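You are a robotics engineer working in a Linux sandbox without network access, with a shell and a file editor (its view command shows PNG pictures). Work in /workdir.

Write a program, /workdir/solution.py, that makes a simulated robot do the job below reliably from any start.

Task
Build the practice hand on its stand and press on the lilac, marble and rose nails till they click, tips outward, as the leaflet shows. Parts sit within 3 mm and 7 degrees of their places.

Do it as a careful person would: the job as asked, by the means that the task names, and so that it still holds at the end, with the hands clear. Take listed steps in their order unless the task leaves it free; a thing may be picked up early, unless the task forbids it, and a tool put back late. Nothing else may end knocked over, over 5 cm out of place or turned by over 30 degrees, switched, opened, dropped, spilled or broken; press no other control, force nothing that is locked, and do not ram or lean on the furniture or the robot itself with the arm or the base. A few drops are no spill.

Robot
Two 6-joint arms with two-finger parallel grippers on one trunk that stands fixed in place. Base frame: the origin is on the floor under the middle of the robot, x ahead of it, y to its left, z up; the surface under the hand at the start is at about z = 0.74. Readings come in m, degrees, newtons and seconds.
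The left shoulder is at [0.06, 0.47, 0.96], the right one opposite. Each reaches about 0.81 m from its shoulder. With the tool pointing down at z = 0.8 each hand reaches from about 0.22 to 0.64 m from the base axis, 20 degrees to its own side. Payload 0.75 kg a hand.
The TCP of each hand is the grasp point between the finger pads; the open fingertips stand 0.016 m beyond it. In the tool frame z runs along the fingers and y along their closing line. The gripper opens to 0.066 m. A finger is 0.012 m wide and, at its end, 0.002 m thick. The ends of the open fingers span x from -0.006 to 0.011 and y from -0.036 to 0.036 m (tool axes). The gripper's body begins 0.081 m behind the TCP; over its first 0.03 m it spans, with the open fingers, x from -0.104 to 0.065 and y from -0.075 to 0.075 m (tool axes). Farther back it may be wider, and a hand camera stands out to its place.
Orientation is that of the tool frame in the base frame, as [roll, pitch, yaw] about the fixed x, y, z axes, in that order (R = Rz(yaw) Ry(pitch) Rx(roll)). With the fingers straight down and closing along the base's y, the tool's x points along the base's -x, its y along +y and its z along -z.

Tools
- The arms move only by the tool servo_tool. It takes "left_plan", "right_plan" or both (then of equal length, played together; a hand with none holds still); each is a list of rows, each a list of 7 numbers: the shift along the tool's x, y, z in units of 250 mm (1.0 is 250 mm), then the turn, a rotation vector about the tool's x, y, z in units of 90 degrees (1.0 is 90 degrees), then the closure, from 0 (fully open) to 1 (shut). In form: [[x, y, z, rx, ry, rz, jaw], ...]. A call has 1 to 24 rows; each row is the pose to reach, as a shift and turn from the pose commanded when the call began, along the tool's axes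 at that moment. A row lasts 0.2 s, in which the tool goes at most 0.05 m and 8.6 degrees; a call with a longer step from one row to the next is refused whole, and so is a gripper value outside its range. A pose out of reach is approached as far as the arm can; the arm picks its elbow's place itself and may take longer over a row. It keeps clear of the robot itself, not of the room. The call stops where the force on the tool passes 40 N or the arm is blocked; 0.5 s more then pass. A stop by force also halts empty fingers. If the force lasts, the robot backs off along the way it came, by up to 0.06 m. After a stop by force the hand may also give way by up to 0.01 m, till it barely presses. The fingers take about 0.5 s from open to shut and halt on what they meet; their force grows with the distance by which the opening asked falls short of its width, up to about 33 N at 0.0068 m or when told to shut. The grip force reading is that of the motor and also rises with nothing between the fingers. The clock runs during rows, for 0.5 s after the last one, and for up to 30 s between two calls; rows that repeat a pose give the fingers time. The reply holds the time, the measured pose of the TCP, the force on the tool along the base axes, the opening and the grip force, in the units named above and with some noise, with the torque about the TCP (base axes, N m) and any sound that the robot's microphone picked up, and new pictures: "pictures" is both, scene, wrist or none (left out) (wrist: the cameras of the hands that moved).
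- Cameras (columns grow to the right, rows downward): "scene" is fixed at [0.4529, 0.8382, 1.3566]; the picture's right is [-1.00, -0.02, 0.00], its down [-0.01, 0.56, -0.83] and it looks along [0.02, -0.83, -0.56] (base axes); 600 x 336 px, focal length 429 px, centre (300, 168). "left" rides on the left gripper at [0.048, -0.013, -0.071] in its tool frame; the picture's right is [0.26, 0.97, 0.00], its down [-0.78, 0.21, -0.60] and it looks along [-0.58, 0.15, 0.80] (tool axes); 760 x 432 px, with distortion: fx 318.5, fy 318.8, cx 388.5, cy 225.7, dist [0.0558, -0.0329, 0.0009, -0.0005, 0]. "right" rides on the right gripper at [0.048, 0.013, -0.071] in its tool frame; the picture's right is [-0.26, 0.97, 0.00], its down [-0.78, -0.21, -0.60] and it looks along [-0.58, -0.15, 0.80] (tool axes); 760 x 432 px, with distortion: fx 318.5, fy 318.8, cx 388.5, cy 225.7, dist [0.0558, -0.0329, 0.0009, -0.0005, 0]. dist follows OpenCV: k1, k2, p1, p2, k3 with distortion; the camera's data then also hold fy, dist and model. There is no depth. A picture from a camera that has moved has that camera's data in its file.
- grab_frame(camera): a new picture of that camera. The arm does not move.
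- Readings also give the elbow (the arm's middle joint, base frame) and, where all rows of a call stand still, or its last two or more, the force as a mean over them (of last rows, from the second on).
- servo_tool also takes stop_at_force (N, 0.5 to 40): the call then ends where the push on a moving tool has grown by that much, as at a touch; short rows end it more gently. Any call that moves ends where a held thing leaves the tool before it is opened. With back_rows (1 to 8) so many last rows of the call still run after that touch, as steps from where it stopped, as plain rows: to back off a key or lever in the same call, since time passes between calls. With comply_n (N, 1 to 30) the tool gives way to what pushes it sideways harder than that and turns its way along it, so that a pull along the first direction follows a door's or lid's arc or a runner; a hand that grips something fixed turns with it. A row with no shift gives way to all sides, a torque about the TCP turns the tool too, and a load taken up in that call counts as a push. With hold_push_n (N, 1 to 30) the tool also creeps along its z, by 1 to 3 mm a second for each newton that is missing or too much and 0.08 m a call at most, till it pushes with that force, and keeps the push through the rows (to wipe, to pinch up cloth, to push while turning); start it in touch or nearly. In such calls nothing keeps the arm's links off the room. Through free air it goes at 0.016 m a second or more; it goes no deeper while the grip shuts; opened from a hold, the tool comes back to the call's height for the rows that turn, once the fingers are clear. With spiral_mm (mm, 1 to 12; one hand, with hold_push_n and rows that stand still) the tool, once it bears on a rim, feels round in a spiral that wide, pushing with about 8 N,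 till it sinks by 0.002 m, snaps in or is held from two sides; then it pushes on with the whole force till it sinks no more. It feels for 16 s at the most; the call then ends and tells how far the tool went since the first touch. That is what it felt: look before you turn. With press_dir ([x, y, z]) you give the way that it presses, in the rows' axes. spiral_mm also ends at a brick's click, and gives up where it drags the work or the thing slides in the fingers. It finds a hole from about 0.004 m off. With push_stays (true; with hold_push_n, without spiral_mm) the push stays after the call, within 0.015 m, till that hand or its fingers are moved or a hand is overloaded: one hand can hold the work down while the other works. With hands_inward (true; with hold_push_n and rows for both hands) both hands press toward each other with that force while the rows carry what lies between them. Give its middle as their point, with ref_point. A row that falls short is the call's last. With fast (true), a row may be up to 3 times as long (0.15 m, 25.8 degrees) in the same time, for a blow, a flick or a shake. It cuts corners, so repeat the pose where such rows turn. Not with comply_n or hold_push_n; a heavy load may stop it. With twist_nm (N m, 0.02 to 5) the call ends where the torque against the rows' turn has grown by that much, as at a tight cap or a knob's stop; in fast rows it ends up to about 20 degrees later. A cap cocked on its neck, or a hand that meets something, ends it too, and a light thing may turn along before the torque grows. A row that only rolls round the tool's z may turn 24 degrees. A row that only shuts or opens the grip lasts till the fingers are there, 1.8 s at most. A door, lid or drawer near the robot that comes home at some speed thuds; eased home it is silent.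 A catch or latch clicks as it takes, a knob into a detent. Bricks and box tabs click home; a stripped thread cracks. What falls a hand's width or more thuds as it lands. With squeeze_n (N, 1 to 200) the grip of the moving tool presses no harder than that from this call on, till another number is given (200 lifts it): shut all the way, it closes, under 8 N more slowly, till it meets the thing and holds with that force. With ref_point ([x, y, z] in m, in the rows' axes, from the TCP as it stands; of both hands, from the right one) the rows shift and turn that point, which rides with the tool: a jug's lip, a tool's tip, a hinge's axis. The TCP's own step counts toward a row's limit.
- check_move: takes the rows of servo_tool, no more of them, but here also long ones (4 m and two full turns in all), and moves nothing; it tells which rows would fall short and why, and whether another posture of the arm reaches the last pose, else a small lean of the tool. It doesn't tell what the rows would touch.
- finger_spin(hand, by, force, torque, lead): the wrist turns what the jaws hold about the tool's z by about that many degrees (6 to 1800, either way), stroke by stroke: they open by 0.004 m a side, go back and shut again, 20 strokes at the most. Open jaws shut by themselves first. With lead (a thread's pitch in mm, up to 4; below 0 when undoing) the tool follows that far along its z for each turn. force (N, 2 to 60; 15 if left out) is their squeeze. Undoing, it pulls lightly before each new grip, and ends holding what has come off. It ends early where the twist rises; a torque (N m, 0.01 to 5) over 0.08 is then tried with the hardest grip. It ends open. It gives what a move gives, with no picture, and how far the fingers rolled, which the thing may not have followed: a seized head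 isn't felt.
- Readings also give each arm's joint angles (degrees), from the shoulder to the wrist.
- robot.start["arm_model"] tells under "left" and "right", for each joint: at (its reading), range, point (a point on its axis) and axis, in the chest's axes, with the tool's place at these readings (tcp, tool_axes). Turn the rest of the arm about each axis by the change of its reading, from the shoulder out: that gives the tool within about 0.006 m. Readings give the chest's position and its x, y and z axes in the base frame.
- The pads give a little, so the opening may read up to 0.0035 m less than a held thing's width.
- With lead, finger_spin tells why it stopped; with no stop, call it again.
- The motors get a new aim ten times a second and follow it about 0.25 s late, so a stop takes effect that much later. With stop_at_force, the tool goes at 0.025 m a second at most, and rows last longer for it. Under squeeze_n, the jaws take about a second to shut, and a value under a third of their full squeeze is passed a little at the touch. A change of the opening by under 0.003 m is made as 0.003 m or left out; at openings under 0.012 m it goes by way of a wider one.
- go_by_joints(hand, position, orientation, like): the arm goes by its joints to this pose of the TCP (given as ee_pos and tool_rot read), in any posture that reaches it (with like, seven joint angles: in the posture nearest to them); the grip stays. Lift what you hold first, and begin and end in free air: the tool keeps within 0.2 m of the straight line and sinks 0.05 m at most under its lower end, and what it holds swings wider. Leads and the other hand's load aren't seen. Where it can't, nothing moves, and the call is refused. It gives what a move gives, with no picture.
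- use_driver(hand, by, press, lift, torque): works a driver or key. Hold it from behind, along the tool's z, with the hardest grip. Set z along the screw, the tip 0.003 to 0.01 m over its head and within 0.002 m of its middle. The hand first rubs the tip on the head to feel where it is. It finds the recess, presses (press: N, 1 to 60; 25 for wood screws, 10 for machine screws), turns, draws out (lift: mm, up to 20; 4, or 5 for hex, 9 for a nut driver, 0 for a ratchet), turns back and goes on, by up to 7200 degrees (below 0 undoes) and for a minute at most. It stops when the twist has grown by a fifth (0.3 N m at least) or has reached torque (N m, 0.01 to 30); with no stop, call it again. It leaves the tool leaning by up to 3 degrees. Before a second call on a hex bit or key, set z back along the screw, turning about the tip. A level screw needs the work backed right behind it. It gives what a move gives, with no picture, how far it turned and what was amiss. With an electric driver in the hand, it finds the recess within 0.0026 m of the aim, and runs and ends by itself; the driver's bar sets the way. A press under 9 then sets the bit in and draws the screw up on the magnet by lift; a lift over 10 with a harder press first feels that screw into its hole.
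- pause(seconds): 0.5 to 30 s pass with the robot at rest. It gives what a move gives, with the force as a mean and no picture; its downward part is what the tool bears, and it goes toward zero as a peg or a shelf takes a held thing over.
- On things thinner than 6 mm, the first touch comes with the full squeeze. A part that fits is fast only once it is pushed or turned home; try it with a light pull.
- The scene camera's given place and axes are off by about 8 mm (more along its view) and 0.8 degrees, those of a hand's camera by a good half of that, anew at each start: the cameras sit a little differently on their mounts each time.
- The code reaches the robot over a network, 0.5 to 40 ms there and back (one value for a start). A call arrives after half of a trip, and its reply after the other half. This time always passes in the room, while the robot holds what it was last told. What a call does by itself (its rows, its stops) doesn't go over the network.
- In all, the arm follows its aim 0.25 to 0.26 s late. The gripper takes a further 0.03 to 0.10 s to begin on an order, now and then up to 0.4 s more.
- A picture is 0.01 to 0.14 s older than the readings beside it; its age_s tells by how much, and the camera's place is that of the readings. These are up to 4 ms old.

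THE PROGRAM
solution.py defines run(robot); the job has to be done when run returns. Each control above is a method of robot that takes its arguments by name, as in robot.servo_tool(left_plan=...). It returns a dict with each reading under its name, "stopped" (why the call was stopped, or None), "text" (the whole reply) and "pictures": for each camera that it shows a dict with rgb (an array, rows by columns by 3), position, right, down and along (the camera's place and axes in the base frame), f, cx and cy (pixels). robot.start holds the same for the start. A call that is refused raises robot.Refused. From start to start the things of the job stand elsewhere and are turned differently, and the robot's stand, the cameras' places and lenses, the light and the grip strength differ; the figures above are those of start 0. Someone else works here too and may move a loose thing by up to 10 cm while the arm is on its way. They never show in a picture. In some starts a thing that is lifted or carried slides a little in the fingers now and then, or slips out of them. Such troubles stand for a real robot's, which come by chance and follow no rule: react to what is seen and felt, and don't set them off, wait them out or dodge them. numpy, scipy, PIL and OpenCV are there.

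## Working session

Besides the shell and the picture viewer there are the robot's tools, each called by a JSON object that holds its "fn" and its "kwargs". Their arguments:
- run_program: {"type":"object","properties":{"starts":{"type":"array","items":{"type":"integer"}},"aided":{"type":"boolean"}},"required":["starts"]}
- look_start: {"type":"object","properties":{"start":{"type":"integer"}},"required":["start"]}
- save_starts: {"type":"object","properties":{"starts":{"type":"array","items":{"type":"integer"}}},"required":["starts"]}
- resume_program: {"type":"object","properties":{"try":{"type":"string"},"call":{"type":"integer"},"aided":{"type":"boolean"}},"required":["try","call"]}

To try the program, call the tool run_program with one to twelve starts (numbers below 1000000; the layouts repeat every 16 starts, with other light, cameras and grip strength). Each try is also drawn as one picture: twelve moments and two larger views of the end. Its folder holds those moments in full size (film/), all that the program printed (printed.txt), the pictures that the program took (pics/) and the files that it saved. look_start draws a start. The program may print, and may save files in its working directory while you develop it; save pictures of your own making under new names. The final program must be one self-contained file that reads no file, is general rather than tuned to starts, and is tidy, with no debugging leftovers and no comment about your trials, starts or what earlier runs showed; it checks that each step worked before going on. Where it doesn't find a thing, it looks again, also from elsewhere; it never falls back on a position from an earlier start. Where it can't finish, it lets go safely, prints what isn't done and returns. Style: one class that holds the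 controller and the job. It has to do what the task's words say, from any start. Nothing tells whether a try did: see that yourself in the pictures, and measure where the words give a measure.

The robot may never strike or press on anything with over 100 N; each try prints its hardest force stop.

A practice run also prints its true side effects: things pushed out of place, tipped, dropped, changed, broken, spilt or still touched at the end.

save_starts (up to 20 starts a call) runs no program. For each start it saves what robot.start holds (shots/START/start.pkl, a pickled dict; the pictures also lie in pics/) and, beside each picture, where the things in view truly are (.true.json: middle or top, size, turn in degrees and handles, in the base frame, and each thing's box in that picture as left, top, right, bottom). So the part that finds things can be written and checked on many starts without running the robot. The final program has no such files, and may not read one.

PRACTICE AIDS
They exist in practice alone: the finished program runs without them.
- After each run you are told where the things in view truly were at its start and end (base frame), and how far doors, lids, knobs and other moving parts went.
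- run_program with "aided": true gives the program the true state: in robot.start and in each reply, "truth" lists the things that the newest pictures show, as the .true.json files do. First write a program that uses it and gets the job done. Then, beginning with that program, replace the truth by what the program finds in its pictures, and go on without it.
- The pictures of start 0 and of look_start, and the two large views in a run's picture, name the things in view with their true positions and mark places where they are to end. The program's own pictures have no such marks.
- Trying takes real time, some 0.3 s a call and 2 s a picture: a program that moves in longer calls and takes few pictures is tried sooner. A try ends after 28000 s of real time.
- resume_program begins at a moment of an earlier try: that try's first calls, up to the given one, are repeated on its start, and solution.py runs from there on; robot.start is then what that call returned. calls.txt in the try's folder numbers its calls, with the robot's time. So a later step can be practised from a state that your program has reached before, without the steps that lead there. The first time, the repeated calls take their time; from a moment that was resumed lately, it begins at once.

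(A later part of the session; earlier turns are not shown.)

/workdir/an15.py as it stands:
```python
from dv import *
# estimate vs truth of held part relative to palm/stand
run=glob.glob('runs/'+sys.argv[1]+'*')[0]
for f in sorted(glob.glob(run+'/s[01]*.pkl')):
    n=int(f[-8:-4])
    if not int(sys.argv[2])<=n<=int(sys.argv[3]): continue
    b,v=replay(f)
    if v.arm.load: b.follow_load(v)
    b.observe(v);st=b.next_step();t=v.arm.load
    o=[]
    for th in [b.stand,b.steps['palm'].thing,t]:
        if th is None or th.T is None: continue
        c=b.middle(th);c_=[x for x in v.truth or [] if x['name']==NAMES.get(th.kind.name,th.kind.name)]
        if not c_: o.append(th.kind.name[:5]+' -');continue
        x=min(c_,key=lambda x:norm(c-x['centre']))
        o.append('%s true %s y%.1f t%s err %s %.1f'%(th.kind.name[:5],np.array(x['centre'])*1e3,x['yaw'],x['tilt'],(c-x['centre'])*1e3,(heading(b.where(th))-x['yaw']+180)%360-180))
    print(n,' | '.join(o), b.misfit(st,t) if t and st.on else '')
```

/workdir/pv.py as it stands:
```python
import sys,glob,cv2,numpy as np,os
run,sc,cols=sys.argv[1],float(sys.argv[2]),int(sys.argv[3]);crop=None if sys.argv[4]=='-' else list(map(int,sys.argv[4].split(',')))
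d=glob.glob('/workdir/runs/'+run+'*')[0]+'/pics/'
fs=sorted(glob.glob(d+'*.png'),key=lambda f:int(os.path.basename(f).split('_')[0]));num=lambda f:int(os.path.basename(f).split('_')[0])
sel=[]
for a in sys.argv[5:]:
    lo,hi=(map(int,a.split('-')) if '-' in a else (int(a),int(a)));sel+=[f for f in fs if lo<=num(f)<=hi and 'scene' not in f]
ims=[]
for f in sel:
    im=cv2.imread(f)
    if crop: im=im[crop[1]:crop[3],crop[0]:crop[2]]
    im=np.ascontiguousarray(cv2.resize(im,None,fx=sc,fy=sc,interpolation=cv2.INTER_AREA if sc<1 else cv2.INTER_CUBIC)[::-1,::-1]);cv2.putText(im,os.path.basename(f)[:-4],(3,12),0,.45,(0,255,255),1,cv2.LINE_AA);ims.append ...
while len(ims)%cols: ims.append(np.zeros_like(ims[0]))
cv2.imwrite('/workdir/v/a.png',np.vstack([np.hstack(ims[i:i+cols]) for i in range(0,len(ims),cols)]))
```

```bash
cd /workdir && cat fl.py; for r in 095_start192 094_start176; do echo "-- $r"; grep -n -A12 "== ring finger failures 0" runs/$r/log.txt | cut -c1-130; done; sed -n 215,228p src/f_plan.py; sed -n 60,95p src/h_job.py
```

```text
from dv import *
# fl.py RUN from to : tool path and forces
for c in forces(sys.argv[1]):
    if int(sys.argv[2])<=c.n<=int(sys.argv[3]):
        T=c.tool; print(c.n,c.arm[0],'/'.join(c.who[-4:-1]),apply(T,lowest_corner(T))*1e3,'z',(T[:3,2]*10).round(),'f',np.array(c.f),'w%.0f'%c.w,c.stopped or '')
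-- 095_start192
79: 169  463s == ring finger failures 0
80- 169  472s identify medium finger
81- 171  479s   look r medi:0.85/1.1 shor:0.83/0.5 thum:0.77/0.3 lila:0.86/0.4 
82- 171  481s   is medium finger True
83- 171  498s grasp medium finger right cost 9 lean 0 at [ 377.3 -284.5  748.1] relay
84- 174  507s   look r stan:0.80/0.1 medi:0.87/1.0 shor:0.86/1.0 thum:0.82/0.9 marb:0.76/1.0 lila:0.71/1.0 
85- 176  511s   look r medi:0.84/1.0 shor:0.82/0.8 thum:0.77/0.1 marb:0.84/0.6 lila:0.83/1.0 
86- 187  527s   width 15.4 [ 0.1  0.6 -2.3 -0.1 -0.  -0. ]
87- 187  527s put_down [294.7 -10.7 743.9]
88- 195  546s let_go
89- 201  558s   look r stan:0.86/0.7 crad:0.73/0.8 palm:0.79/0.6 long:0.83/0.7 medi:0.80/0.7 medi:0.83/1.1 shor:0.82/0.7 marb:0.87
90- 201  565s identify medium finger
91- 203  571s   look r stan:0.86/0.4 crad:0.63/0.4 palm:0.76/0.6 long:0.82/0.7 medi:0.78/0.7 medi:0.79/1.0 thum:0.79/1.1 marb:0.88
-- 094_start176
81: 177  498s == ring finger failures 0
82- 177  503s identify medium finger
83- 179  510s   look r medi:0.86/1.0 shor:0.82/0.7 thum:0.76/0.3 
84- 179  511s   is medium finger True
85- 179  515s grasp medium finger right cost 9 lean 0 at [ 376.6 -285.   748.1] relay
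86- 182  523s   look r stan:0.66/0.1 medi:0.85/1.0 shor:0.85/1.0 thum:0.74/0.9 marb:0.79/1.0 lila:0.71/1.0 
87- 184  526s   look r medi:0.80/1.0 shor:0.78/0.7 thum:0.85/0.1 marb:0.83/0.5 lila:0.83/1.0 
88- 195  545s   width 15.4 [ 0.  -0.2 -2.2  0.  -0.  -0. ]
89- 195  545s put_down [294.7 -10.7 743.9]
90- 202  564s let_go
91- 208  576s   look r stan:0.79/0.8 crad:0.73/0.7 palm:0.67/0.6 long:0.82/0.7 medi:0.80/0.7 medi:0.78/1.0 shor:0.81/0.7 marb:0.75
92- 208  588s identify medium finger
93- 210  593s   look r stan:0.84/0.4 crad:0.71/0.4 palm:0.66/0.7 long:0.79/0.7 medi:0.74/0.7 medi:0.73/1.0 thum:0.76/1.1 marb:0.79
                options += [Bag(cost=cost, arm=arm, tool=tool, slide=(30 + gap) * ahead) for arm in self.arms]
        best = Bag(cost=np.inf)
        for option in sorted(options, key=COST):
            for T in option.tool, option.tool @ shift(z=-25), pose(option.slide / 2) @ option.tool, pose(option.slide) @ option.tool:
                if option.cost < best.cost:
                    option.cost += self.strain(option.arm, T, 0, obstacles) / 2 + (max(8 - self.work_room(thing, [T], 0), 0) / 2) ** 2
            best = min(best, option, key=COST)
        return best

    def plan_hold(self, arm, finger, busy):
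        """A pose in which shut jaws hold the palm down near a finger, clear of the other hand at its poses."""
        palm = self.steps['palm'].thing
        T, obstacles = self.where(palm), self.obstacles(palm) + self.family_shapes(palm) + [(OTHER_HAND, tool) for tool in busy]
        costs = [hold.cost + norm((hold.T @ TIP - finger.T)[:2, 3]) / 0.015 for hold in PALM_HOLDS]
        if np.isinf(plan.cost):
            return
        if plan.arm.load:
            self.set_aside(plan.arm)
            return self.place_stand()
        self.grasp(self.stand, plan)
        self.move(plan.arm, pose(move * (1 + 0.005 / norm(move))) @ self.tool(plan.arm), 5)
        self.let_go(plan.arm)
        self.declare(self.stand, pose([*self.stand.T[:2, 3], TABLE]) @ spin('z', heading(self.stand.T)), FLAT / 2)
        self.review(plan.arm)

    def misfit(self, step, thing):
        """A part's shift (mm) and turn (degrees) from its seat."""
        return to_twist(inv(self.seat_of(step)) @ self.where(thing)) / spread(1, 1)

    def engaged(self, step, thing):
        """Whether a finger has its peg in its socket, or a nail lies on its finger."""
        off = self.misfit(step, thing)
        if step.kind.group == 'nail':
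            return norm(off[:2]) < 8 and off[2] < 3
        return step.kind.group == 'finger' and -step.fit.depth + 2 < off[1] < 5 and norm(off[[0, 2]]) < 5 and norm(off[3:]) < 15

    def choose(self, step):
        """The loose part to use for a step, once it is clear what it is and how it lies, and the plan for taking it."""
        for _ in range(6):
            things = self.find(step.kind)
            engaged = [thing for thing in things if self.engaged(step, thing)]
            strays = [thing for thing in things if step.kind.group in ('nail', 'cradle') and thing.last is not None]
            if strays:
                self.examine(strays[0])
                continue
            thing, plan = min(((thing, self.plan(step, thing)) for thing in engaged or things), key=lambda option: option[1].cost)
            if step.kind.group != 'finger' or engaged or thing.trust == 1:
                return thing, plan
            self.identify(thing)
        raise Setback(f'the {step.kind.name} cannot be made out')
```

```bash
cd /workdir && awk '/def send/{p=1} p{print}' src/d_arm.py
```

```text
    def send(self, arm, aims, **options):
        """Commands joint angles, one row each."""
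        back = inv(self.chain(arm, arm.aim)[0])
        scale = np.repeat([0.25, np.pi / 2], 3)
        rows = [[*map(float, to_twist(back @ self.chain(arm, q)[0]) / scale), float(arm.jaw)] for q in aims]
        try:
            reply = self.robot.servo_tool(**{arm.name + '_plan': rows}, **options)
        except self.robot.Refused as refusal:
            raise Setback(f'a move was refused: {refusal}') from refusal
        self.take_readings(reply)
        arm.aim = arm.q if reply['stopped'] or 'out of reach' in reply['text'] else aims[-1]
        if arm.load and arm.jaw == 1 and (arm.width < 2 or 'left the tool' in (reply['stopped'] or '')):
            thing, arm.load = arm.load, None
            self.lose(thing)
            raise Setback(f'the {thing.kind.name} slipped out')
        if reply['stopped']:
            raise Setback(f'the {arm.name} hand was stopped')
        return reply

    def drive(self, arm, path):
        """Runs through joint angles, adding to each command what friction takes from it; notes if it then bears on something."""
        self.relax(arm)
        before, way = arm.q, np.zeros(6)
        offset = arm.aim - arm.q - self.dead_band(arm, arm.q)[0]
        moved = np.abs(np.array(path) - arm.q).max(0) > 0.01 * DEG
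        aims = []
        for q in path:
            way = np.where(np.abs(q - before) > 0.01 * DEG, np.sign(q - before), way)
            middle, half = self.dead_band(arm, q)
            if not aims:
                aims.append(arm.q + self.dead_band(arm, arm.q)[0] + offset + 0.8 * way * half)
            aims.append(q + middle + offset + way * half)
            before = q
        aims += [aims[-1]] * 2 + [before + middle + offset]
        aims = self.short_steps(arm, aims)
        while len(aims) > 24:
            self.send(arm, aims[:20])
            aims = aims[20:]
        push = self.send(arm, aims)[arm.name + '_ft_force'][2]
        if push > TOUCH:
            arm.push = push
        else:
            arm.aim = np.where(moved, arm.q + self.dead_band(arm, arm.q)[0], arm.aim)

    def short_steps(self, arm, aims):
        """Splits rows that would go farther than a row may."""
        rows, last = [], arm.aim
        for q in aims:
            step = self.miss(self.chain(arm, last)[0], self.chain(arm, q)[0])
            n = int(max(norm(step[:3]) / 0.046, norm(step[3:]) / (8 * DEG))) + 1
            rows += [last + (q - last) * k / n for k in range(1, n + 1)]
            last = q
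        return rows

    def straight(self, arm, q0, q1, step):
        """Joint angles along a straight line of the tool, in steps of so many millimetres."""
        T0, T1 = self.true_chain(arm, q0)[0], self.true_chain(arm, q1)[0]
        n = int(max(norm(T1[:3, 3] - T0[:3, 3]) / (step * MM), np.abs(q1 - q0).max() / (7 * DEG))) + 1
        path = []
        for share in np.arange(1, n) / n:
            q = q0 + (q1 - q0) * share
            T = self.true_chain(arm, q)[0]
            T[:3, 3] = T0[:3, 3] + (T1[:3, 3] - T0[:3, 3]) * share
            exact = self.joints_for(arm, T, q)
            path.append(q if exact is None else exact)
        return path + [q1]

    def move(self, arm, goal, step=6):
        """Moves the true tool straight to a pose."""
        q = self.joints_for(arm, goal, arm.q)
        if q is None:
            raise Setback('out of reach')
        self.drive(arm, self.straight(arm, arm.q, q, step))

    def settle(self, arm, goal, point=(0, 0, 0), within=(0.5, 0.5, 1.0), frame=np.eye(3), tries=12):
        """Brings a point that rides with the tool to its place, to so many millimetres along the frame's axes.

        It goes no lower than where it touches something, and tells how far that is above the place (mm).
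        """
        weight = 1 / spread(within, 1.5)
        turn = np.kron(np.eye(2), frame.T)
        raised = 0
        for _ in range(tries):
            if arm.push:
                self.relax(arm)
                raised = max(raised, (apply(self.tool(arm), point) - apply(goal, point))[2] / MM + 0.3)
            T, J = self.true_chain(arm, arm.q)
            error = self.miss(T, goal)
            error[:3] = apply(above(goal, raised), point) - apply(T, point)
            error = weight * (turn @ error)
            if np.abs(error).max() < 1:
                break
            J[:3] += np.cross(J[3:].T, T[:3, :3] @ point).T
            J = weight[:, None] * (turn @ J)
            options = []
            for count in range(1, 7):
                for chosen in map(list, combinations(range(6), count)):
                    step = np.zeros(6)
                    step[chosen] = np.linalg.lstsq(J[:, chosen], error, rcond=None)[0]
                    options.append((norm(error - J @ step) ** 2 + norm(J[:, chosen] * JITTER[chosen]) ** 2, step))
            left, step = min(options, key=lambda option: option[0])
            if left > 0.9 * error @ error and np.abs(error).max() < 1.6:
                break
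            self.drive(arm, [arm.q + step / max(1, np.abs(step).max() / (6 * DEG))])
        if norm(apply(above(goal, raised), point) - apply(self.tool(arm), point)) > 6 * MM:
            raise Setback(f'the {arm.name} hand does not get to its place')
        return raised

    def press(self, arm, goal, point, force):
        """Bears down by so many newtons more with a point that rides with the tool, keeping it over its place."""
        T, J = self.true_chain(arm, arm.q)
        level = self.joints_for(arm, above(goal, (apply(T, point) - apply(goal, point))[2] / MM), arm.q)
        step = np.zeros(6) if level is None else 0.5 * (level - arm.q)
        kick = 0.5 * self.dead_band(arm, arm.q)[1] * np.sign(step) * (np.abs(step) > 0.05 * DEG)
        step += J.T @ np.r_[0, 0, -1, np.cross(T[:3, :3] @ point, (0, 0, -1))] * force / STIFFNESS
        reply = self.send(arm, [arm.aim + step * k / 3 + kick for k in (1, 2, 3, 3, 3)] + [arm.aim + step])
        arm.push = max(reply[arm.name + '_ft_force'][2], 1)

    def bear_down(self, arm, goal, force, till=lambda: False):
        """Lowers the fingertips over their place till they bear on something with this force, or till told."""
        point = lowest_corner(goal)
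        for _ in range(6 + force // 3):
            if arm.push > force - 1.5 or till():
                break
            if (apply(goal, point) - apply(self.tool(arm), point))[2] > 8 * MM:
                raise Setback(f'the {arm.name} hand finds nothing to press on')
            self.press(arm, goal, point, np.clip(0.7 * (force - arm.push), 2, 3 if arm.push < 4 else 6))

    def relax(self, arm):
        """Takes a push off without moving."""
        if arm.push:
            arm.push, step = 0, arm.q + self.dead_band(arm, arm.q)[0] - arm.aim
            self.send(arm, self.short_steps(arm, [arm.aim + step * k / 4 for k in (1, 2, 3, 4)]))

    def set_jaws(self, arm, width):
        """Opens the jaws to so many millimetres; 0 grips."""
        jaw = float(np.clip(1 - width / 66, 0, 1))
        if jaw != arm.jaw:
            arm.jaw = jaw
            self.send(arm, [arm.aim], squeeze_n=200)
            if width == 0 or arm.width < min(width, 66) - 4:
                self.send(arm, [arm.aim] * 2)
            if 10 < arm.width < min(width, 66) - 4:
                # jaws that are wedged between things would lift them
                self.set_jaws(arm, arm.width - 4)

    def slacken(self, arm, force):
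        """Squeezes with no more than this force till the jaws are set anew."""
        self.send(arm, [arm.aim] * 4, squeeze_n=force)

    def release(self, arm, width):
        """Opens from a slack grip, as the pads would flick a light part away from a hard one."""
        arm.load = None
        with suppress(Setback):
            self.slacken(arm, 2)
        self.set_jaws(arm, width)
```

```bash
cd /workdir && python fl.py 095_start192 177 189; python fl.py 094_start176 185 197; sed -n '205,250p' runs/097_start208/calls.txt | awk '{printf "%s:%s ", $1,$2}'; echo; python fl.py 096_start203 643 658
```

```text
177 r fetch/grasp/reach_for [ 408.3 -283.8  763.2] z [ -0.  -0. -10.] f [ 1.6  0.4 -1.7] w31 
178 r grasp/reach_for/settle [ 408.6 -282.9  759. ] z [ -0.   0. -10.] f [ 1.1  0.4 -0.9] w31 
179 r grasp/reach_for/move [ 408.  -283.4  744.6] z [ -0.  -0. -10.] f [1.1 2.1 0.1] w31 
180 r grasp/reach_for/settle [ 409.3 -282.9  744.4] z [  0.   0. -10.] f [-1.6 -1.5  1.7] w31 
181 r grasp/reach_for/settle [ 409.4 -282.9  744.4] z [  0.   0. -10.] f [0.  0.9 3.5] w31 
182 r grasp/reach_for/settle [ 409.8 -282.9  744.3] z [  0.   0. -10.] f [-3.5 -0.3  7.5] w31 
183 r grasp/reach_for/settle [ 410.1 -282.7  744.3] z [  0.   0. -10.] f [0.3 0.9 3.9] w31 
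184 r grasp/reach_for/settle [ 409.5 -283.4  744.4] z [  0.   0. -10.] f [-2.7 -0.4  1.7] w31 
185 r grasp/reach_for/settle [ 408.7 -284.2  744.6] z [ -0.  -0. -10.] f [-0.8  1.2  2.4] w31 
186 r install/fetch/grasp [ 409.  -284.2  744.5] z [ -0.  -0. -10.] f [0.5 0.  3.8] w15 
187 r install/fetch/grasp [ 409.1 -284.2  744.5] z [ -0.  -0. -10.] f [0.2 0.2 4.5] w15 
188 r fetch/put_down/travel [ 359.5 -177.3  789.5] z [ -0.  -0. -10.] f [-4.7 -4.7  0.5] w15 
189 r fetch/put_down/travel [295.9 -21.1 789.7] z [ -0.  -0. -10.] f [-4.1 -7.9  0.5] w15 
185 r fetch/grasp/reach_for [ 408.4 -284.5  764. ] z [ -0.   0. -10.] f [ 0.5  0.9 -1.2] w31 
186 r grasp/reach_for/settle [ 408.4 -284.   759.3] z [ -0.  -0. -10.] f [ 1.8  0.6 -0.9] w31 
187 r grasp/reach_for/move [ 406.8 -284.2  744.3] z [ -0.  -0. -10.] f [-2.3 -0.8  3.1] w31 
188 r grasp/reach_for/settle [ 408.1 -283.4  744.3] z [  0.   0. -10.] f [-3.  -1.6  2.5] w31 
189 r grasp/reach_for/settle [ 408.5 -283.1  744.3] z [  0.   0. -10.] f [0.1 0.6 4.2] w31 
190 r grasp/reach_for/settle [ 408.6 -283.   744.2] z [  0.   0. -10.] f [-4.  -1.4  9.3] w31 
191 r grasp/reach_for/settle [ 408.8 -283.   744.5] z [  0.   0. -10.] f [-2.8 -1.6  2.1] w31 
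192 r grasp/reach_for/settle [ 408.8 -283.2  744.6] z [  0.   0. -10.] f [-0.9 -1.6  0.3] w31 
193 r grasp/reach_for/settle [ 407.5 -284.1  744.6] z [ -0.  -0. -10.] f [ 2.1 -0.3  1.3] w31 
194 r install/fetch/grasp [ 407.6 -284.   744.6] z [  0.  -0. -10.] f [-0.1  0.   3.5] w15 
195 r install/fetch/grasp [ 407.6 -284.   744.6] z [  0.  -0. -10.] f [ 0.3 -0.6  3.1] w15 
196 r fetch/put_down/travel [ 365.3 -189.2  791. ] z [ -0.  -0. -10.] f [-5.1 -4.8  1.1] w15 
197 r fetch/put_down/travel [306.  -44.5 790.8] z [ -0.  -0. -10.] f [-1.8 -5.9  1.5] w15 
205:445.0 206:446.8 207:448.3 208:449.9 209:451.2 210:452.6 211:453.9 212:456.3 213:457.4 214:461.1 215:461.8 216:471.2 217:472.0 218:482.7 219:484.5 220:489.2 221:491.2 222:491.9 223:495.2 224:496.0 225:497.1 226:498.6 227:500.8 228:502.4 229:504.0 230:505.0 231:505.9 232:507.7 233:508.4 234:512.5 235:513.2 236:515.8 237:516.6 238:518.6 239:520.1 240:521.7 241:523.4 242:525.0 243:526.8 244:527.5 245:530.3 246:531.0 247:532.9 248:534.2 249:536.6 250:537.6 
643 l present/watch/look [383.1 112.3 798. ] z [  1.  -1. -10.] f [ 1.5 -1.3 -1.1] w13 
644 l lay_on/present/move [384.  110.7 785.7] z [  2.  -1. -10.] f [ 0.   0.  -1.2] w13 
645 l present/watch/look [384.  110.6 785.7] z [  2.  -1. -10.] f [-0.6  0.8 -1.6] w13 
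646 l lay_on/align/settle [384.6 109.6 781.2] z [  2.  -1. -10.] f [-0.1  0.4 -1.5] w13 
647 l lay_on/watch/look [384.6 109.5 781.3] z [  2.  -1. -10.] f [ 0.1  0.  -0.4] w13 
648 l lay_on/align/settle [383.2 107.8 784.8] z [  1.  -0. -10.] f [ 1.7 -1.3  0.3] w13 
649 l lay_on/align/settle [385.4 107.3 787.5] z [  0.  -0. -10.] f [ 0.1  0.  -1.1] w13 
650 l lay_on/align/settle [386.2 109.5 787.2] z [  0.  -0. -10.] f [ 1.5 -1.1  0.4] w13 
651 l lay_on/align/settle [386.2 109.4 787.2] z [  0.  -0. -10.] f [ 3.  -2.7 -0.3] w13 
652 l lay_on/align/settle [386.3 109.3 787.1] z [  0.  -0. -10.] f [ 3.3 -3.7 -0.2] w13 
653 l lay_on/align/settle [386.2 109.5 787.1] z [  0.  -0. -10.] f [ 2.9 -3.2 -0.8] w13 
654 l lay_on/align/settle [386.1 109.6 787.1] z [  0.  -0. -10.] f [ 3.5 -2.3  1. ] w13 
655 l lay_on/align/settle [386.1 109.6 787.1] z [  0.  -0. -10.] f [ 1.  -1.3 -0.3] w13 
656 l lay_on/watch/look [386.1 109.6 787.1] z [  0.  -0. -10.] f [ 0.7 -1.  -0.5] w13 
657 l lay_on/let_go/release [386.2 109.5 787.3] z [  0.  -0. -10.] f [ 1.7 -3.5  0.8] w14 
658 l lay_on/let_go/release [386.2 109.4 787.3] z [  0.  -0. -10.] f [ 1.9 -1.9 -0.1] w18 
```

```bash
cd /workdir && sed -n '180,216p' runs/097_start208/calls.txt | awk '{printf "%s:%s(%.1f) ", $1,$2,$2-p; p=$2}'; echo; sed -n '170,202p' runs/095_start192/calls.txt | awk '{printf "%s:%s(%.1f) ", $1,$2,$2-p; p=$2}'; echo
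cat > probe.py <<'E'
import numpy as np
def run(robot):
    r=robot.start
    print({k:r[k] for k in ('t','right_ee_pos','right_ft_force','right_gripper_width','right_finger_force','left_ee_pos','left_ft_force','left_gripper_width')})
    for cam in ('right','scene'):
        r=robot.grab_frame(camera=cam)
E
cp probe.py solution.py; python pv.py 097_start208 1.4 2 150,60,620,400 224-226
```

```text
180:384.3(384.3) 181:385.1(0.8) 182:395.3(10.2) 183:396.0(0.7) 184:406.0(10.0) 185:408.8(2.8) 186:409.5(0.7) 187:412.4(2.9) 188:413.2(0.8) 189:414.4(1.2) 190:416.0(1.6) 191:417.9(1.9) 192:419.5(1.6) 193:421.1(1.6) 194:422.6(1.5) 195:424.2(1.6) 196:425.5(1.3) 197:427.1(1.6) 198:428.6(1.5) 199:429.6(1.0) 200:430.6(1.0) 201:435.4(4.8) 202:439.9(4.5) 203:441.9(2.0) 204:443.4(1.5) 205:445.0(1.6) 206:446.8(1.8) 207:448.3(1.5) 208:449.9(1.6) 209:451.2(1.3) 210:452.6(1.4) 211:453.9(1.3) 212:456.3(2.4) 213:457.4(1.1) 214:461.1(3.7) 215:461.8(0.7) 216:471.2(9.4) 
170:371.0(371.0) 171:371.8(0.8) 172:382.2(10.4) 173:384.9(2.7) 174:385.7(0.8) 175:388.9(3.2) 176:389.7(0.8) 177:390.9(1.2) 178:392.5(1.6) 179:394.4(1.9) 180:396.0(1.6) 181:397.5(1.5) 182:399.1(1.6) 183:400.4(1.3) 184:401.9(1.5) 185:403.5(1.6) 186:404.4(0.9) 187:405.3(0.9) 188:410.2(4.9) 189:414.7(4.5) 190:416.6(1.9) 191:418.2(1.6) 192:419.9(1.7) 193:421.4(1.5) 194:423.0(1.6) 195:424.5(1.5) 196:425.9(1.4) 197:426.8(0.9) 198:429.1(2.3) 199:430.2(1.1) 200:433.8(3.6) 201:434.6(0.8) 202:443.4(8.8) 
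```

View /workdir/v/a.png

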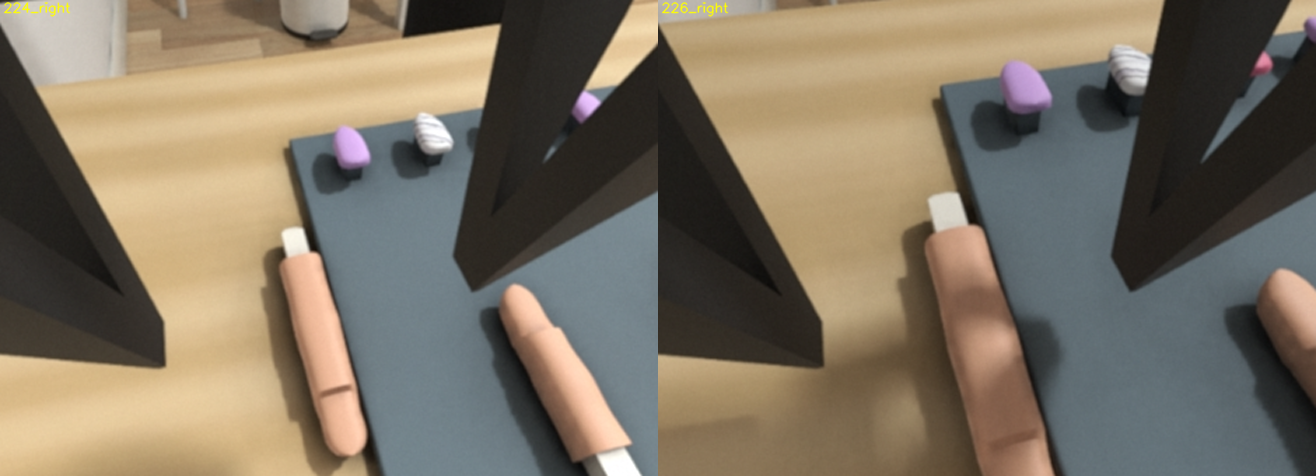

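{"fn": "resume_program", "kwargs": {"try": "097_start208", "call": 200, "aided": true}}

```text
start 208: the program ran to its end; ended at 431 s after 2 calls; force stops 0; side effects: hand index is still touched; picture: runs/098_start208/film.png
truly, at the start (base frame, m): hand stand middle [0.452, 0.057, 0.759], turned -85.0 degrees; purple cradle bar middle [0.325, 0.247, 0.756], turned 74.0 degrees; practice palm middle [0.491, 0.302, 0.758], turned -57.0 degrees; long practice finger middle [0.432, -0.09, 0.754], turned -90.0 degrees; practice thumb middle [0.446, -0.13, 0.755], turned -90.0 degrees; medium practice finger middle [0.437, -0.17, 0.754], turned -90.0 degrees; short practice finger middle [0.445, -0.21, 0.754], turned -90.0 degrees; medium practice finger middle [0.402, -0.284, 0.748], turned 91.0 degrees; marble nail middle [0.322, -0.09, 0.76], turned -90.0 degrees; lilac nail middle [0.322, -0.13, 0.76], turned -90.0 degrees; rose nail middle [0.322, -0.17, 0.76], turned -90.0 degrees; marble nail middle [0.322, -0.21, 0.76], turned -90.0 degrees; lilac nail middle [0.322, -0.25, 0.76], turned -90.0 degrees; finger board middle [0.395, -0.17, 0.749], turned -90.0 degrees; palm board middle [0.416, 0.277, 0.743], turned -89.0 degrees
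truly, at the end (base frame, m): hand stand middle [0.452, 0.057, 0.759], turned -85.0 degrees; purple cradle bar middle [0.385, 0.06, 0.76], turned -84.0 degrees; practice palm middle [0.479, 0.064, 0.776], turned -85.0 degrees; long practice finger middle [0.383, 0.048, 0.775], turned -80.0 degrees; practice thumb middle [0.446, -0.129, 0.755], turned -90.0 degrees; medium practice finger middle [0.397, 0.022, 0.775], turned -65.0 degrees; short practice finger middle [0.445, -0.209, 0.754], turned -88.0 degrees; medium practice finger middle [0.402, -0.284, 0.748], turned 90.0 degrees; marble nail middle [0.327, -0.101, 0.748], turned 98.0 degrees; lilac nail middle [0.32, -0.145, 0.748], turned 75.0 degrees; rose nail middle [0.32, -0.185, 0.748], turned 83.0 degrees; marble nail middle [0.324, -0.224, 0.748], turned 79.0 degrees; lilac nail middle [0.318, -0.26, 0.748], turned 78.0 degrees; finger board middle [0.395, -0.164, 0.749], turned -90.0 degrees; palm board middle [0.416, 0.277, 0.743], turned -89.0 degrees
{'t': 430.6, 'right_ee_pos': [0.4026, -0.2843, 0.7623], 'right_ft_force': [1.6, 0.2, 4.3], 'right_gripper_width': 0.0154, 'right_finger_force': 33.4, 'left_ee_pos': [0.3161, 0.3626, 0.9497], 'left_ft_force': [-0.3, -0.4, 0.2], 'left_gripper_width': 0.0658}
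```

{"fn": "resume_program", "kwargs": {"try": "097_start208", "call": 198, "aided": true}}

```text
start 208: the program ran to its end; ended at 429 s after 2 calls; force stops 0; side effects: finger board is still touched; picture: runs/099_start208/film.png
truly, at the start (base frame, m): hand stand middle [0.452, 0.057, 0.759], turned -85.0 degrees; purple cradle bar middle [0.325, 0.247, 0.756], turned 74.0 degrees; practice palm middle [0.491, 0.302, 0.758], turned -57.0 degrees; long practice finger middle [0.432, -0.09, 0.754], turned -90.0 degrees; practice thumb middle [0.446, -0.13, 0.755], turned -90.0 degrees; medium practice finger middle [0.437, -0.17, 0.754], turned -90.0 degrees; short practice finger middle [0.445, -0.21, 0.754], turned -90.0 degrees; medium practice finger middle [0.402, -0.284, 0.748], turned 91.0 degrees; marble nail middle [0.322, -0.09, 0.76], turned -90.0 degrees; lilac nail middle [0.322, -0.13, 0.76], turned -90.0 degrees; rose nail middle [0.322, -0.17, 0.76], turned -90.0 degrees; marble nail middle [0.322, -0.21, 0.76], turned -90.0 degrees; lilac nail middle [0.322, -0.25, 0.76], turned -90.0 degrees; finger board middle [0.395, -0.17, 0.749], turned -90.0 degrees; palm board middle [0.416, 0.277, 0.743], turned -89.0 degrees
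truly, at the end (base frame, m): hand stand middle [0.452, 0.057, 0.759], turned -85.0 degrees; purple cradle bar middle [0.385, 0.06, 0.76], turned -84.0 degrees; practice palm middle [0.479, 0.064, 0.776], turned -85.0 degrees; long practice finger middle [0.383, 0.048, 0.775], turned -80.0 degrees; practice thumb middle [0.446, -0.13, 0.755], turned -90.0 degrees; medium practice finger middle [0.397, 0.022, 0.775], turned -65.0 degrees; short practice finger middle [0.445, -0.21, 0.754], turned -90.0 degrees; medium practice finger middle [0.402, -0.284, 0.748], turned 91.0 degrees; marble nail middle [0.321, -0.09, 0.76], turned -90.0 degrees; lilac nail middle [0.321, -0.13, 0.76], turned -90.0 degrees; rose nail middle [0.321, -0.17, 0.76], turned -90.0 degrees; marble nail middle [0.321, -0.21, 0.76], turned -90.0 degrees; lilac nail middle [0.321, -0.25, 0.76], turned -90.0 degrees; finger board middle [0.394, -0.17, 0.749], turned -90.0 degrees; palm board middle [0.416, 0.277, 0.743], turned -89.0 degrees
{'t': 428.6, 'right_ee_pos': [0.4028, -0.2845, 0.7622], 'right_ft_force': [2.1, 1.4, 4.5], 'right_gripper_width': 0.0308, 'right_finger_force': 0.5, 'left_ee_pos': [0.3161, 0.3626, 0.9497], 'left_ft_force': [-0.3, -0.4, 0.2], 'left_gripper_width': 0.0658}
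```

```bash
cd /workdir && cat show.py && python show.py 096_start203 2.4 3 290,130,500,340 641 643 645 647 656 662 && python an15.py 096_start203 641 664 | cut -c1-200; grep -n "def finger_shape" -A22 src/b1_shapes.py
```

```text
from dv import *
# show.py run scale cols crop|- n...   overlays after observing
run=glob.glob('/workdir/runs/'+sys.argv[1]+'*')[0];sc=float(sys.argv[2]);crop=None if sys.argv[4]=='-' else tuple(map(int,sys.argv[4].split(',')));ims=[]
F=sorted(glob.glob(run+'/s*.pkl'));num=lambda f:int(f[-8:-4]);raw='raw' in sys.argv;sel=[]
for a in sys.argv[5:]:
    if a=='raw': continue
    x,_,y=a.partition('-');sel+=[f for f in F if int(x)<=num(f)<=int(y or x)]
for f in sel:
    b,v=replay(f)
    if raw:
        for t in b.things: t.T=None
    else: v.arm.load and b.follow_load(v);b.observe(v);print(num(f),hits(b))
    ims.append(overlay(b,v,sc,crop,tag=str(num(f))))
grid(ims,int(sys.argv[3]))
641 crad:0.71/0.1 medi:0.61/0.5 lila:0.76/0.7 lila:0.80/0.7
643 stan:0.77/0.2 crad:0.65/0.4 palm:0.84/0.4 long:0.68/0.5 marb:0.85/0.8 medi:0.50/0.5 lila:0.79/0.9 medi:0.83/0.4 marb:0.87/0.8 shor:0.79/0.3 lila:0.77/0.4
645 stan:0.86/0.2 crad:0.63/0.3 palm:0.84/0.4 long:0.69/0.5 marb:0.86/0.8 medi:0.52/0.4 lila:0.82/0.9 medi:0.82/0.4 marb:0.86/0.8 shor:0.61/0.2 lila:0.74/0.4
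647 stan:0.87/0.1 crad:0.70/0.3 palm:0.84/0.4 long:0.69/0.5 marb:0.86/0.8 medi:0.53/0.4 lila:0.83/0.8 medi:0.82/0.3 marb:0.85/0.8 shor:0.68/0.2 lila:0.76/0.3
656 stan:0.82/0.2 crad:0.60/0.3 palm:0.85/0.4 long:0.73/0.5 marb:0.84/0.9 medi:0.48/0.3 lila:0.80/1.0 medi:0.85/0.3 marb:0.86/0.8 shor:0.65/0.2 lila:0.72/0.5
662 stan:0.86/0.6 crad:0.73/0.4 palm:0.79/0.6 long:0.77/0.3 marb:0.86/0.9 medi:0.75/0.2 lila:0.82/0.8 medi:0.80/0.5 marb:0.86/0.8 shor:0.74/0.5 lila:0.72/0.7
641 stand true [463.  38. 759.] y-96.0 t0 err [-1.   4.  -0.2] 0.8 | palm true [491.  40. 776.] y-96.0 t0 err [-1.2  3.7 -0.8] 0.6 | lilac true [315. -40. 756.] y-150.0 t3 err [-1.   1.5 -0.4] -0.0 [1
643 stand true [463.  38. 759.] y-96.0 t0 err [-1.7  3.8 -0.2] 0.7 | palm true [491.  40. 776.] y-96.0 t0 err [-1.9  3.5 -0.8] 0.6 | lilac true [385. 110. 802.] y-118.0 t3 err [-2.1  3.3 -0.2] 0.0 [-1
645 stand true [463.  38. 759.] y-96.0 t0 err [-1.7  3.6 -0.2] 0.7 | palm true [491.  40. 776.] y-96.0 t0 err [-1.9  3.4 -0.8] 0.5 | lilac true [386. 109. 790.] y-117.0 t3 err [-2.3  2.7 -0.6] -0.2 [-
647 stand true [463.  38. 759.] y-96.0 t0 err [-1.7  3.6 -0.2] 0.7 | palm true [491.  40. 776.] y-96.0 t0 err [-1.9  3.4 -0.8] 0.6 | lilac true [387. 107. 785.] y-117.0 t4 err [-1.   2.5 -4.3] 0.1 [ 0
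656 stand true [463.  38. 759.] y-96.0 t0 err [-1.7  3.7 -0.2] 0.7 | palm true [491.  40. 776.] y-96.0 t0 err [-1.9  3.4 -0.8] 0.6 | lilac true [385. 109. 791.] y-116.0 t6 err [-1.   2.3 -4.5] -1.0 [ 
662 stand true [463.  38. 759.] y-96.0 t0 err [-1.3  3.8 -0.2] 0.7 | palm true [491.  40. 776.] y-96.0 t0 err [-1.5  3.5 -0.8] 0.6 
664 stand true [463.  38. 759.] y-96.0 t0 err [-0.9  3.9 -0.2] 0.7 | palm true [491.  40. 776.] y-96.0 t0 err [-0.9  3.8 -0.8] 0.7 
76:def finger_shape(length, half_width, half_height):
77-    """A finger along -y from the shoulder of its peg, nail bed up."""
78-    widths = *(half_width + np.array([0.5, 0, 0.5, -0.2])), 7.55
79-    tops = *(half_height + np.array([0.2, -0.4, 0.37])), 7.9, 7.0
80-    body = [ring(y, width, 0.15 - half_height, top) for y, width, top in zip(np.linspace(0, 19.8 - length, 5), widths, tops)]
81-    bed = [ring(y - length, *section) for y, *section in ((21, 7.2, -7.8, 3.5), (9, 6.9, -7.1, 3.55), (3.5, 5.7, -4.4, 3.7), (0, 1.8, 1.1, 3.4))]
82-    return shape(*[(np.vstack(rings), SKIN) for rings in (body[:2], body[1:4], body[3:], bed)],
83-                 (peg(0, 0, 4.6, 4.6, 0, 17.5, 1.9, 2.9)[:, [0, 2, 1]], PALE))
84-
85-
86-def nail_shape(tone):
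87-    """A nail with its tip at -y."""
88-    sections = (13.45, 3.9, 3.8), (12, 6.4, 4.5), (10, 7.25, 4.9), (1, 7.3, 5.3), (-6, 6.2, 4.5), (-10, 4.4, 3.6), (-13.45, 1.05, 1.8)
89-    arch = (1, 0), (0.98, 0.3), (0.85, 0.68), (0.45, 0.97)
90-    return shape(([(side * across * width, y, up * top) for y, width, top in sections for across, up in arch for side in (1, -1)], tone))
91-
92-
93-def jaw_shape(side, tone, margin):
94-    """A jaw with its inner face at y = 0."""
95-    blade = np.array([(8, 0, 16), (-1.9, 0, 16), (8, 1.75, 16), (-1.9, 1.75, 16),
96-                      (19, 5.6, -42), (19.7, 26.8, -42), (-22.6, 5.6, -42), (-22.6, 13, -42)])
97-    blade += margin * np.array([(1, -1, 1), (-1, -1, 1), (1, 1, 1), (-1, 1, 1), (1, -1, 0), (1, 1, 0), (-1, -1, 0), (-1, 1, 0)])
98-    root = [(15.5 + 13 * np.cos(a * DEG), y, 13 * np.sin(a * DEG) - 51.3) for a in range(-40, 101, 20) for y in (8, 33)]
```

View /workdir/v/a.png

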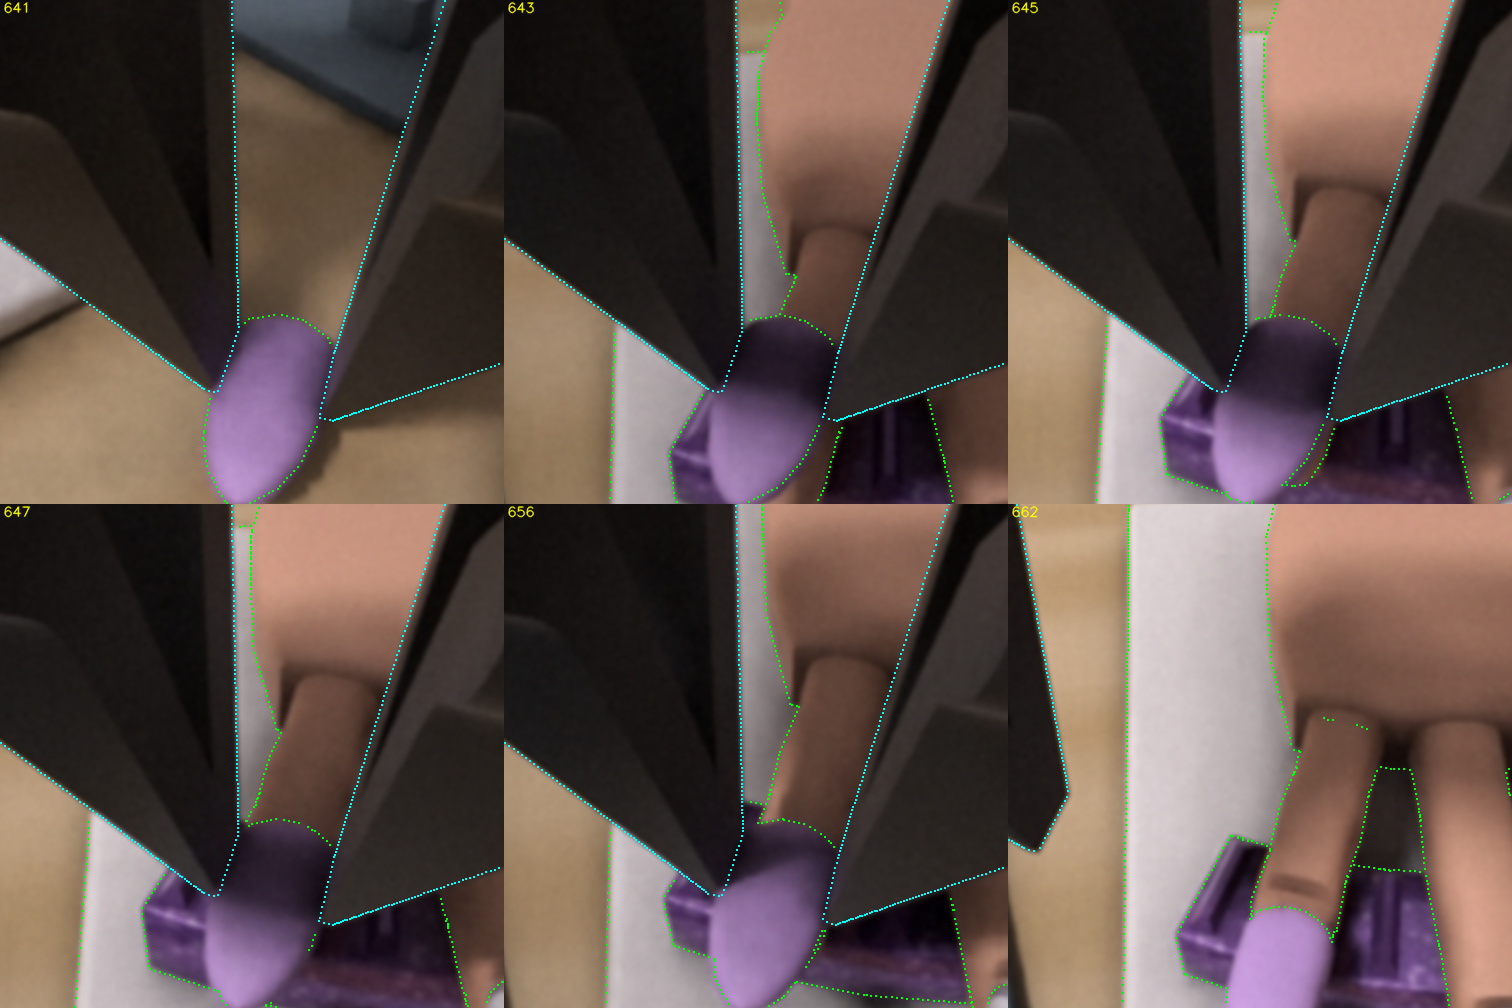

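```bash
cd /workdir && awk '/def match/{p=1} /def vantage|def search_for|def adopt/{if(p)exit} p{print}' src/e_see.py | head -125
```

```text
    def match(self, view, things, widely=False):
        """Fits things to a picture, from where they are believed to be."""
        camera, camera_A = self.trace_camera(view.arm)
        traced = [self.trace(thing) for thing in things]
        bodies = [(thing.kind.body, inv(camera) @ T) for thing, (T, _) in zip(things, traced)]
        A = np.vstack([own - adjoint(inv(T)) @ camera_A for (_, own), (_, T) in zip(traced, bodies)])
        noise = np.diag(np.tile(MODEL_SPREAD, len(things)) ** 2)
        others = [thing for thing in self.known() if not any(thing is one for one in things)]
        fit = align(view, bodies, self.scene(camera, others), A @ self.doubt @ A.T + noise, widely)
        fit.evidence, fit.widely = (A, fit.H, fit.pull, noise), widely
        return fit

    def observe(self, view):
        """Refines all that is known by a picture; notes for each thing whether it was there (None: not in view)."""
        camera = self.trace_camera(view.arm)[0]
        scene = self.scene(camera, self.known())
        in_view = []
        for thing, (body, T) in zip(self.known(), scene[4:]):
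            thing.seen = None
            if len(outline(view, body, T, scene).J) >= 15:
                in_view.append(thing)
        things = in_view
        while things:
            fit = self.match(view, things)
            if fit.score < 0.7:
                wide = self.match(view, things, True)
                fit = wide if wide.score > fit.score + 0.05 else fit
            for thing, hit, rim in zip(things, fit.hits, fit.rims):
                thing.hit, thing.shown, thing.seen = hit, rim.shown, bool(hit > 0.4)
                thing.trust = max(thing.trust, hit * (rim.shown > 0.8))
            if all(thing.seen for thing in things):
                self.correct(*fit.evidence)
                break
            things = [thing for thing in things if thing.seen]
        for thing in in_view:
            if thing.hit < 0.55 and thing.shown > 0.25 and not any(arm.load is thing for arm in self.arms):
                self.follow_nudge(view, thing)
        for thing in in_view:
            if thing.T is not None and thing.parent is None and thing is not self.stand and not self.family(thing):
                if not thing.seen and thing.shown > 0.6 or self.is_double(thing):
                    self.lose(thing)

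    def follow_nudge(self, view, thing):
        """Tries whether a thing that fits its picture badly has been pushed a little."""
        before = self.doubt.copy()
        self.loosen(thing, spread((2.5, 2.5, 0.3), (0.3, 0.3, 3)))
        fit = self.match(view, [thing], True)
        if fit.hits[0] > max(thing.hit + 0.12, 0.55):
            self.correct(*fit.evidence)
            thing.hit, thing.seen = fit.hits[0], True
        else:
            self.doubt = before

    def is_double(self, thing):
        """Whether a thing is believed to lie where a like thing, which fits better, is."""
        middles = apply(self.where(thing), thing.kind.body.middles)
        return any(other is not thing and other.kind.group == thing.kind.group and other.seen and other.hit >= thing.hit
                   and distance_to(other.kind.body, apply(inv(self.where(other)), middles)) < -MM for other in self.known())

    def look(self, arm):
        view = self.snap(arm)
        if arm.load:
            self.follow_load(view)
        self.observe(view)
        self.discover(view)
        return view

    def try_pose(self, view, thing, kind, T, deviations, parent=None, frame=None):
        """How well a picture bears out that a thing is of this kind and at about this pose; changes nothing."""
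        kept = thing.kind, thing.T, thing.parent, self.doubt.copy()
        thing.kind = kind
        self.declare(thing, T, deviations, parent, frame)
        fit = max((self.match(view, [thing, *self.family(thing)], widely) for widely in {False, kind is STAND}), key=SCORE)
        rim = fit.rims[0]
        score = np.mean([hit for hit, own in zip(fit.hits, fit.rims) if len(own.J) > 15]) if len(rim.J) > 15 else 0
        if kind is STAND and score and len(fit.rims) == 1:
            marks = rim.tone == GREY
            found = nearest_edge(*find_edges(view, rim, 4), np.zeros(len(marks)), 2.0)[1][marks]
            score = min(score, 0.2 + found.sum() / max(len(found), 20))
        middle = apply(self.where(thing) @ from_twist(fit.twists[0]), kind.body.centre)
        thing.kind, thing.T, thing.parent, self.doubt = kept
        return Bag(score=score, shown=rim.shown, T=T, fitted=T @ from_twist(fit.twists[0]), kind=kind, middle=middle,
                   view=view, widely=fit.widely)

    def try_variants(self, view, thing, kind):
        """Tries a loose thing as one of this kind, as it is believed to lie and in the poses that look much alike."""
        T = thing.T @ pose(thing.kind.body.centre - kind.body.centre)
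        return [self.try_pose(view, thing, kind, T @ variant, kind.doubt / 2) for variant in (np.eye(4), *kind.variants)]

    def try_instead(self, view, thing, hit, poses, play, frame=None):
        """Takes the best of some other poses for a thing if a picture clearly prefers it."""
        best = max((self.try_pose(view, thing, thing.kind, T, play, thing.parent, frame) for T in poses), key=SCORE)
        if best.score > max(hit + 0.08, 0.58):
            self.declare(thing, best.fitted, play / 2, thing.parent, frame)
            thing.hit, thing.seen = best.score, True

    def follow_load(self, view):
        """Allows for a held thing having slid or swung between the pads."""
        thing = view.arm.load
        pads, play = inv(thing.T) @ TIP, spread((3, 0.4, 3), (1, 6, 1))
        self.loosen(thing, play / (6 if thing.kind.group == 'nail' else 3), pads)
        hit = self.match(view, [thing]).hits[0]
        if hit < max(thing.hit - 0.06, 0.45):
            slides = [shift(x=x) @ TIP @ spin('y', swing) @ inv(TIP) for x, swing in product((0, 7, -7), (0, 15, -15))]
            self.try_instead(view, thing, hit, [slide @ thing.T for slide in slides], play, pads)

    def look_at_seat(self, arm, step):
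        """Looks at a part that has been let go on its seat, where a nail may have swung round."""
        view, thing = self.look(arm), step.thing
        if step.kind.group == 'nail' and thing.seen is not None and thing.hit < 0.62:
            turns = [thing.T @ spin('z', yaw) for yaw in range(-80, 81, 20)]
            self.try_instead(view, thing, thing.hit, turns, spread((3, 3, 1), (3, 3, 8)))

    def guesses(self, view, kind, most):
        """Poses at which a picture might show a missing thing; the far-fetched ones come with a score that they must beat."""
        camera = self.trace_camera(view.arm)[0]
        scene = self.scene(camera, [thing for thing in self.known() if thing is not self.stand])
        found = [(T, 0.6) for T in self.lost_at(kind)]
        for glaring in {False, kind is PALM and view.glare.mean() > 0.01}:
            found += [(T, 0.55 * glaring) for T in candidates(view, camera, scene, kind, most, self.leaflet, glaring)]
        return found

    def discover(self, view):
        """Looks in a picture for things that have not been found; like things compete for each place."""
        for group in GROUPS:
```

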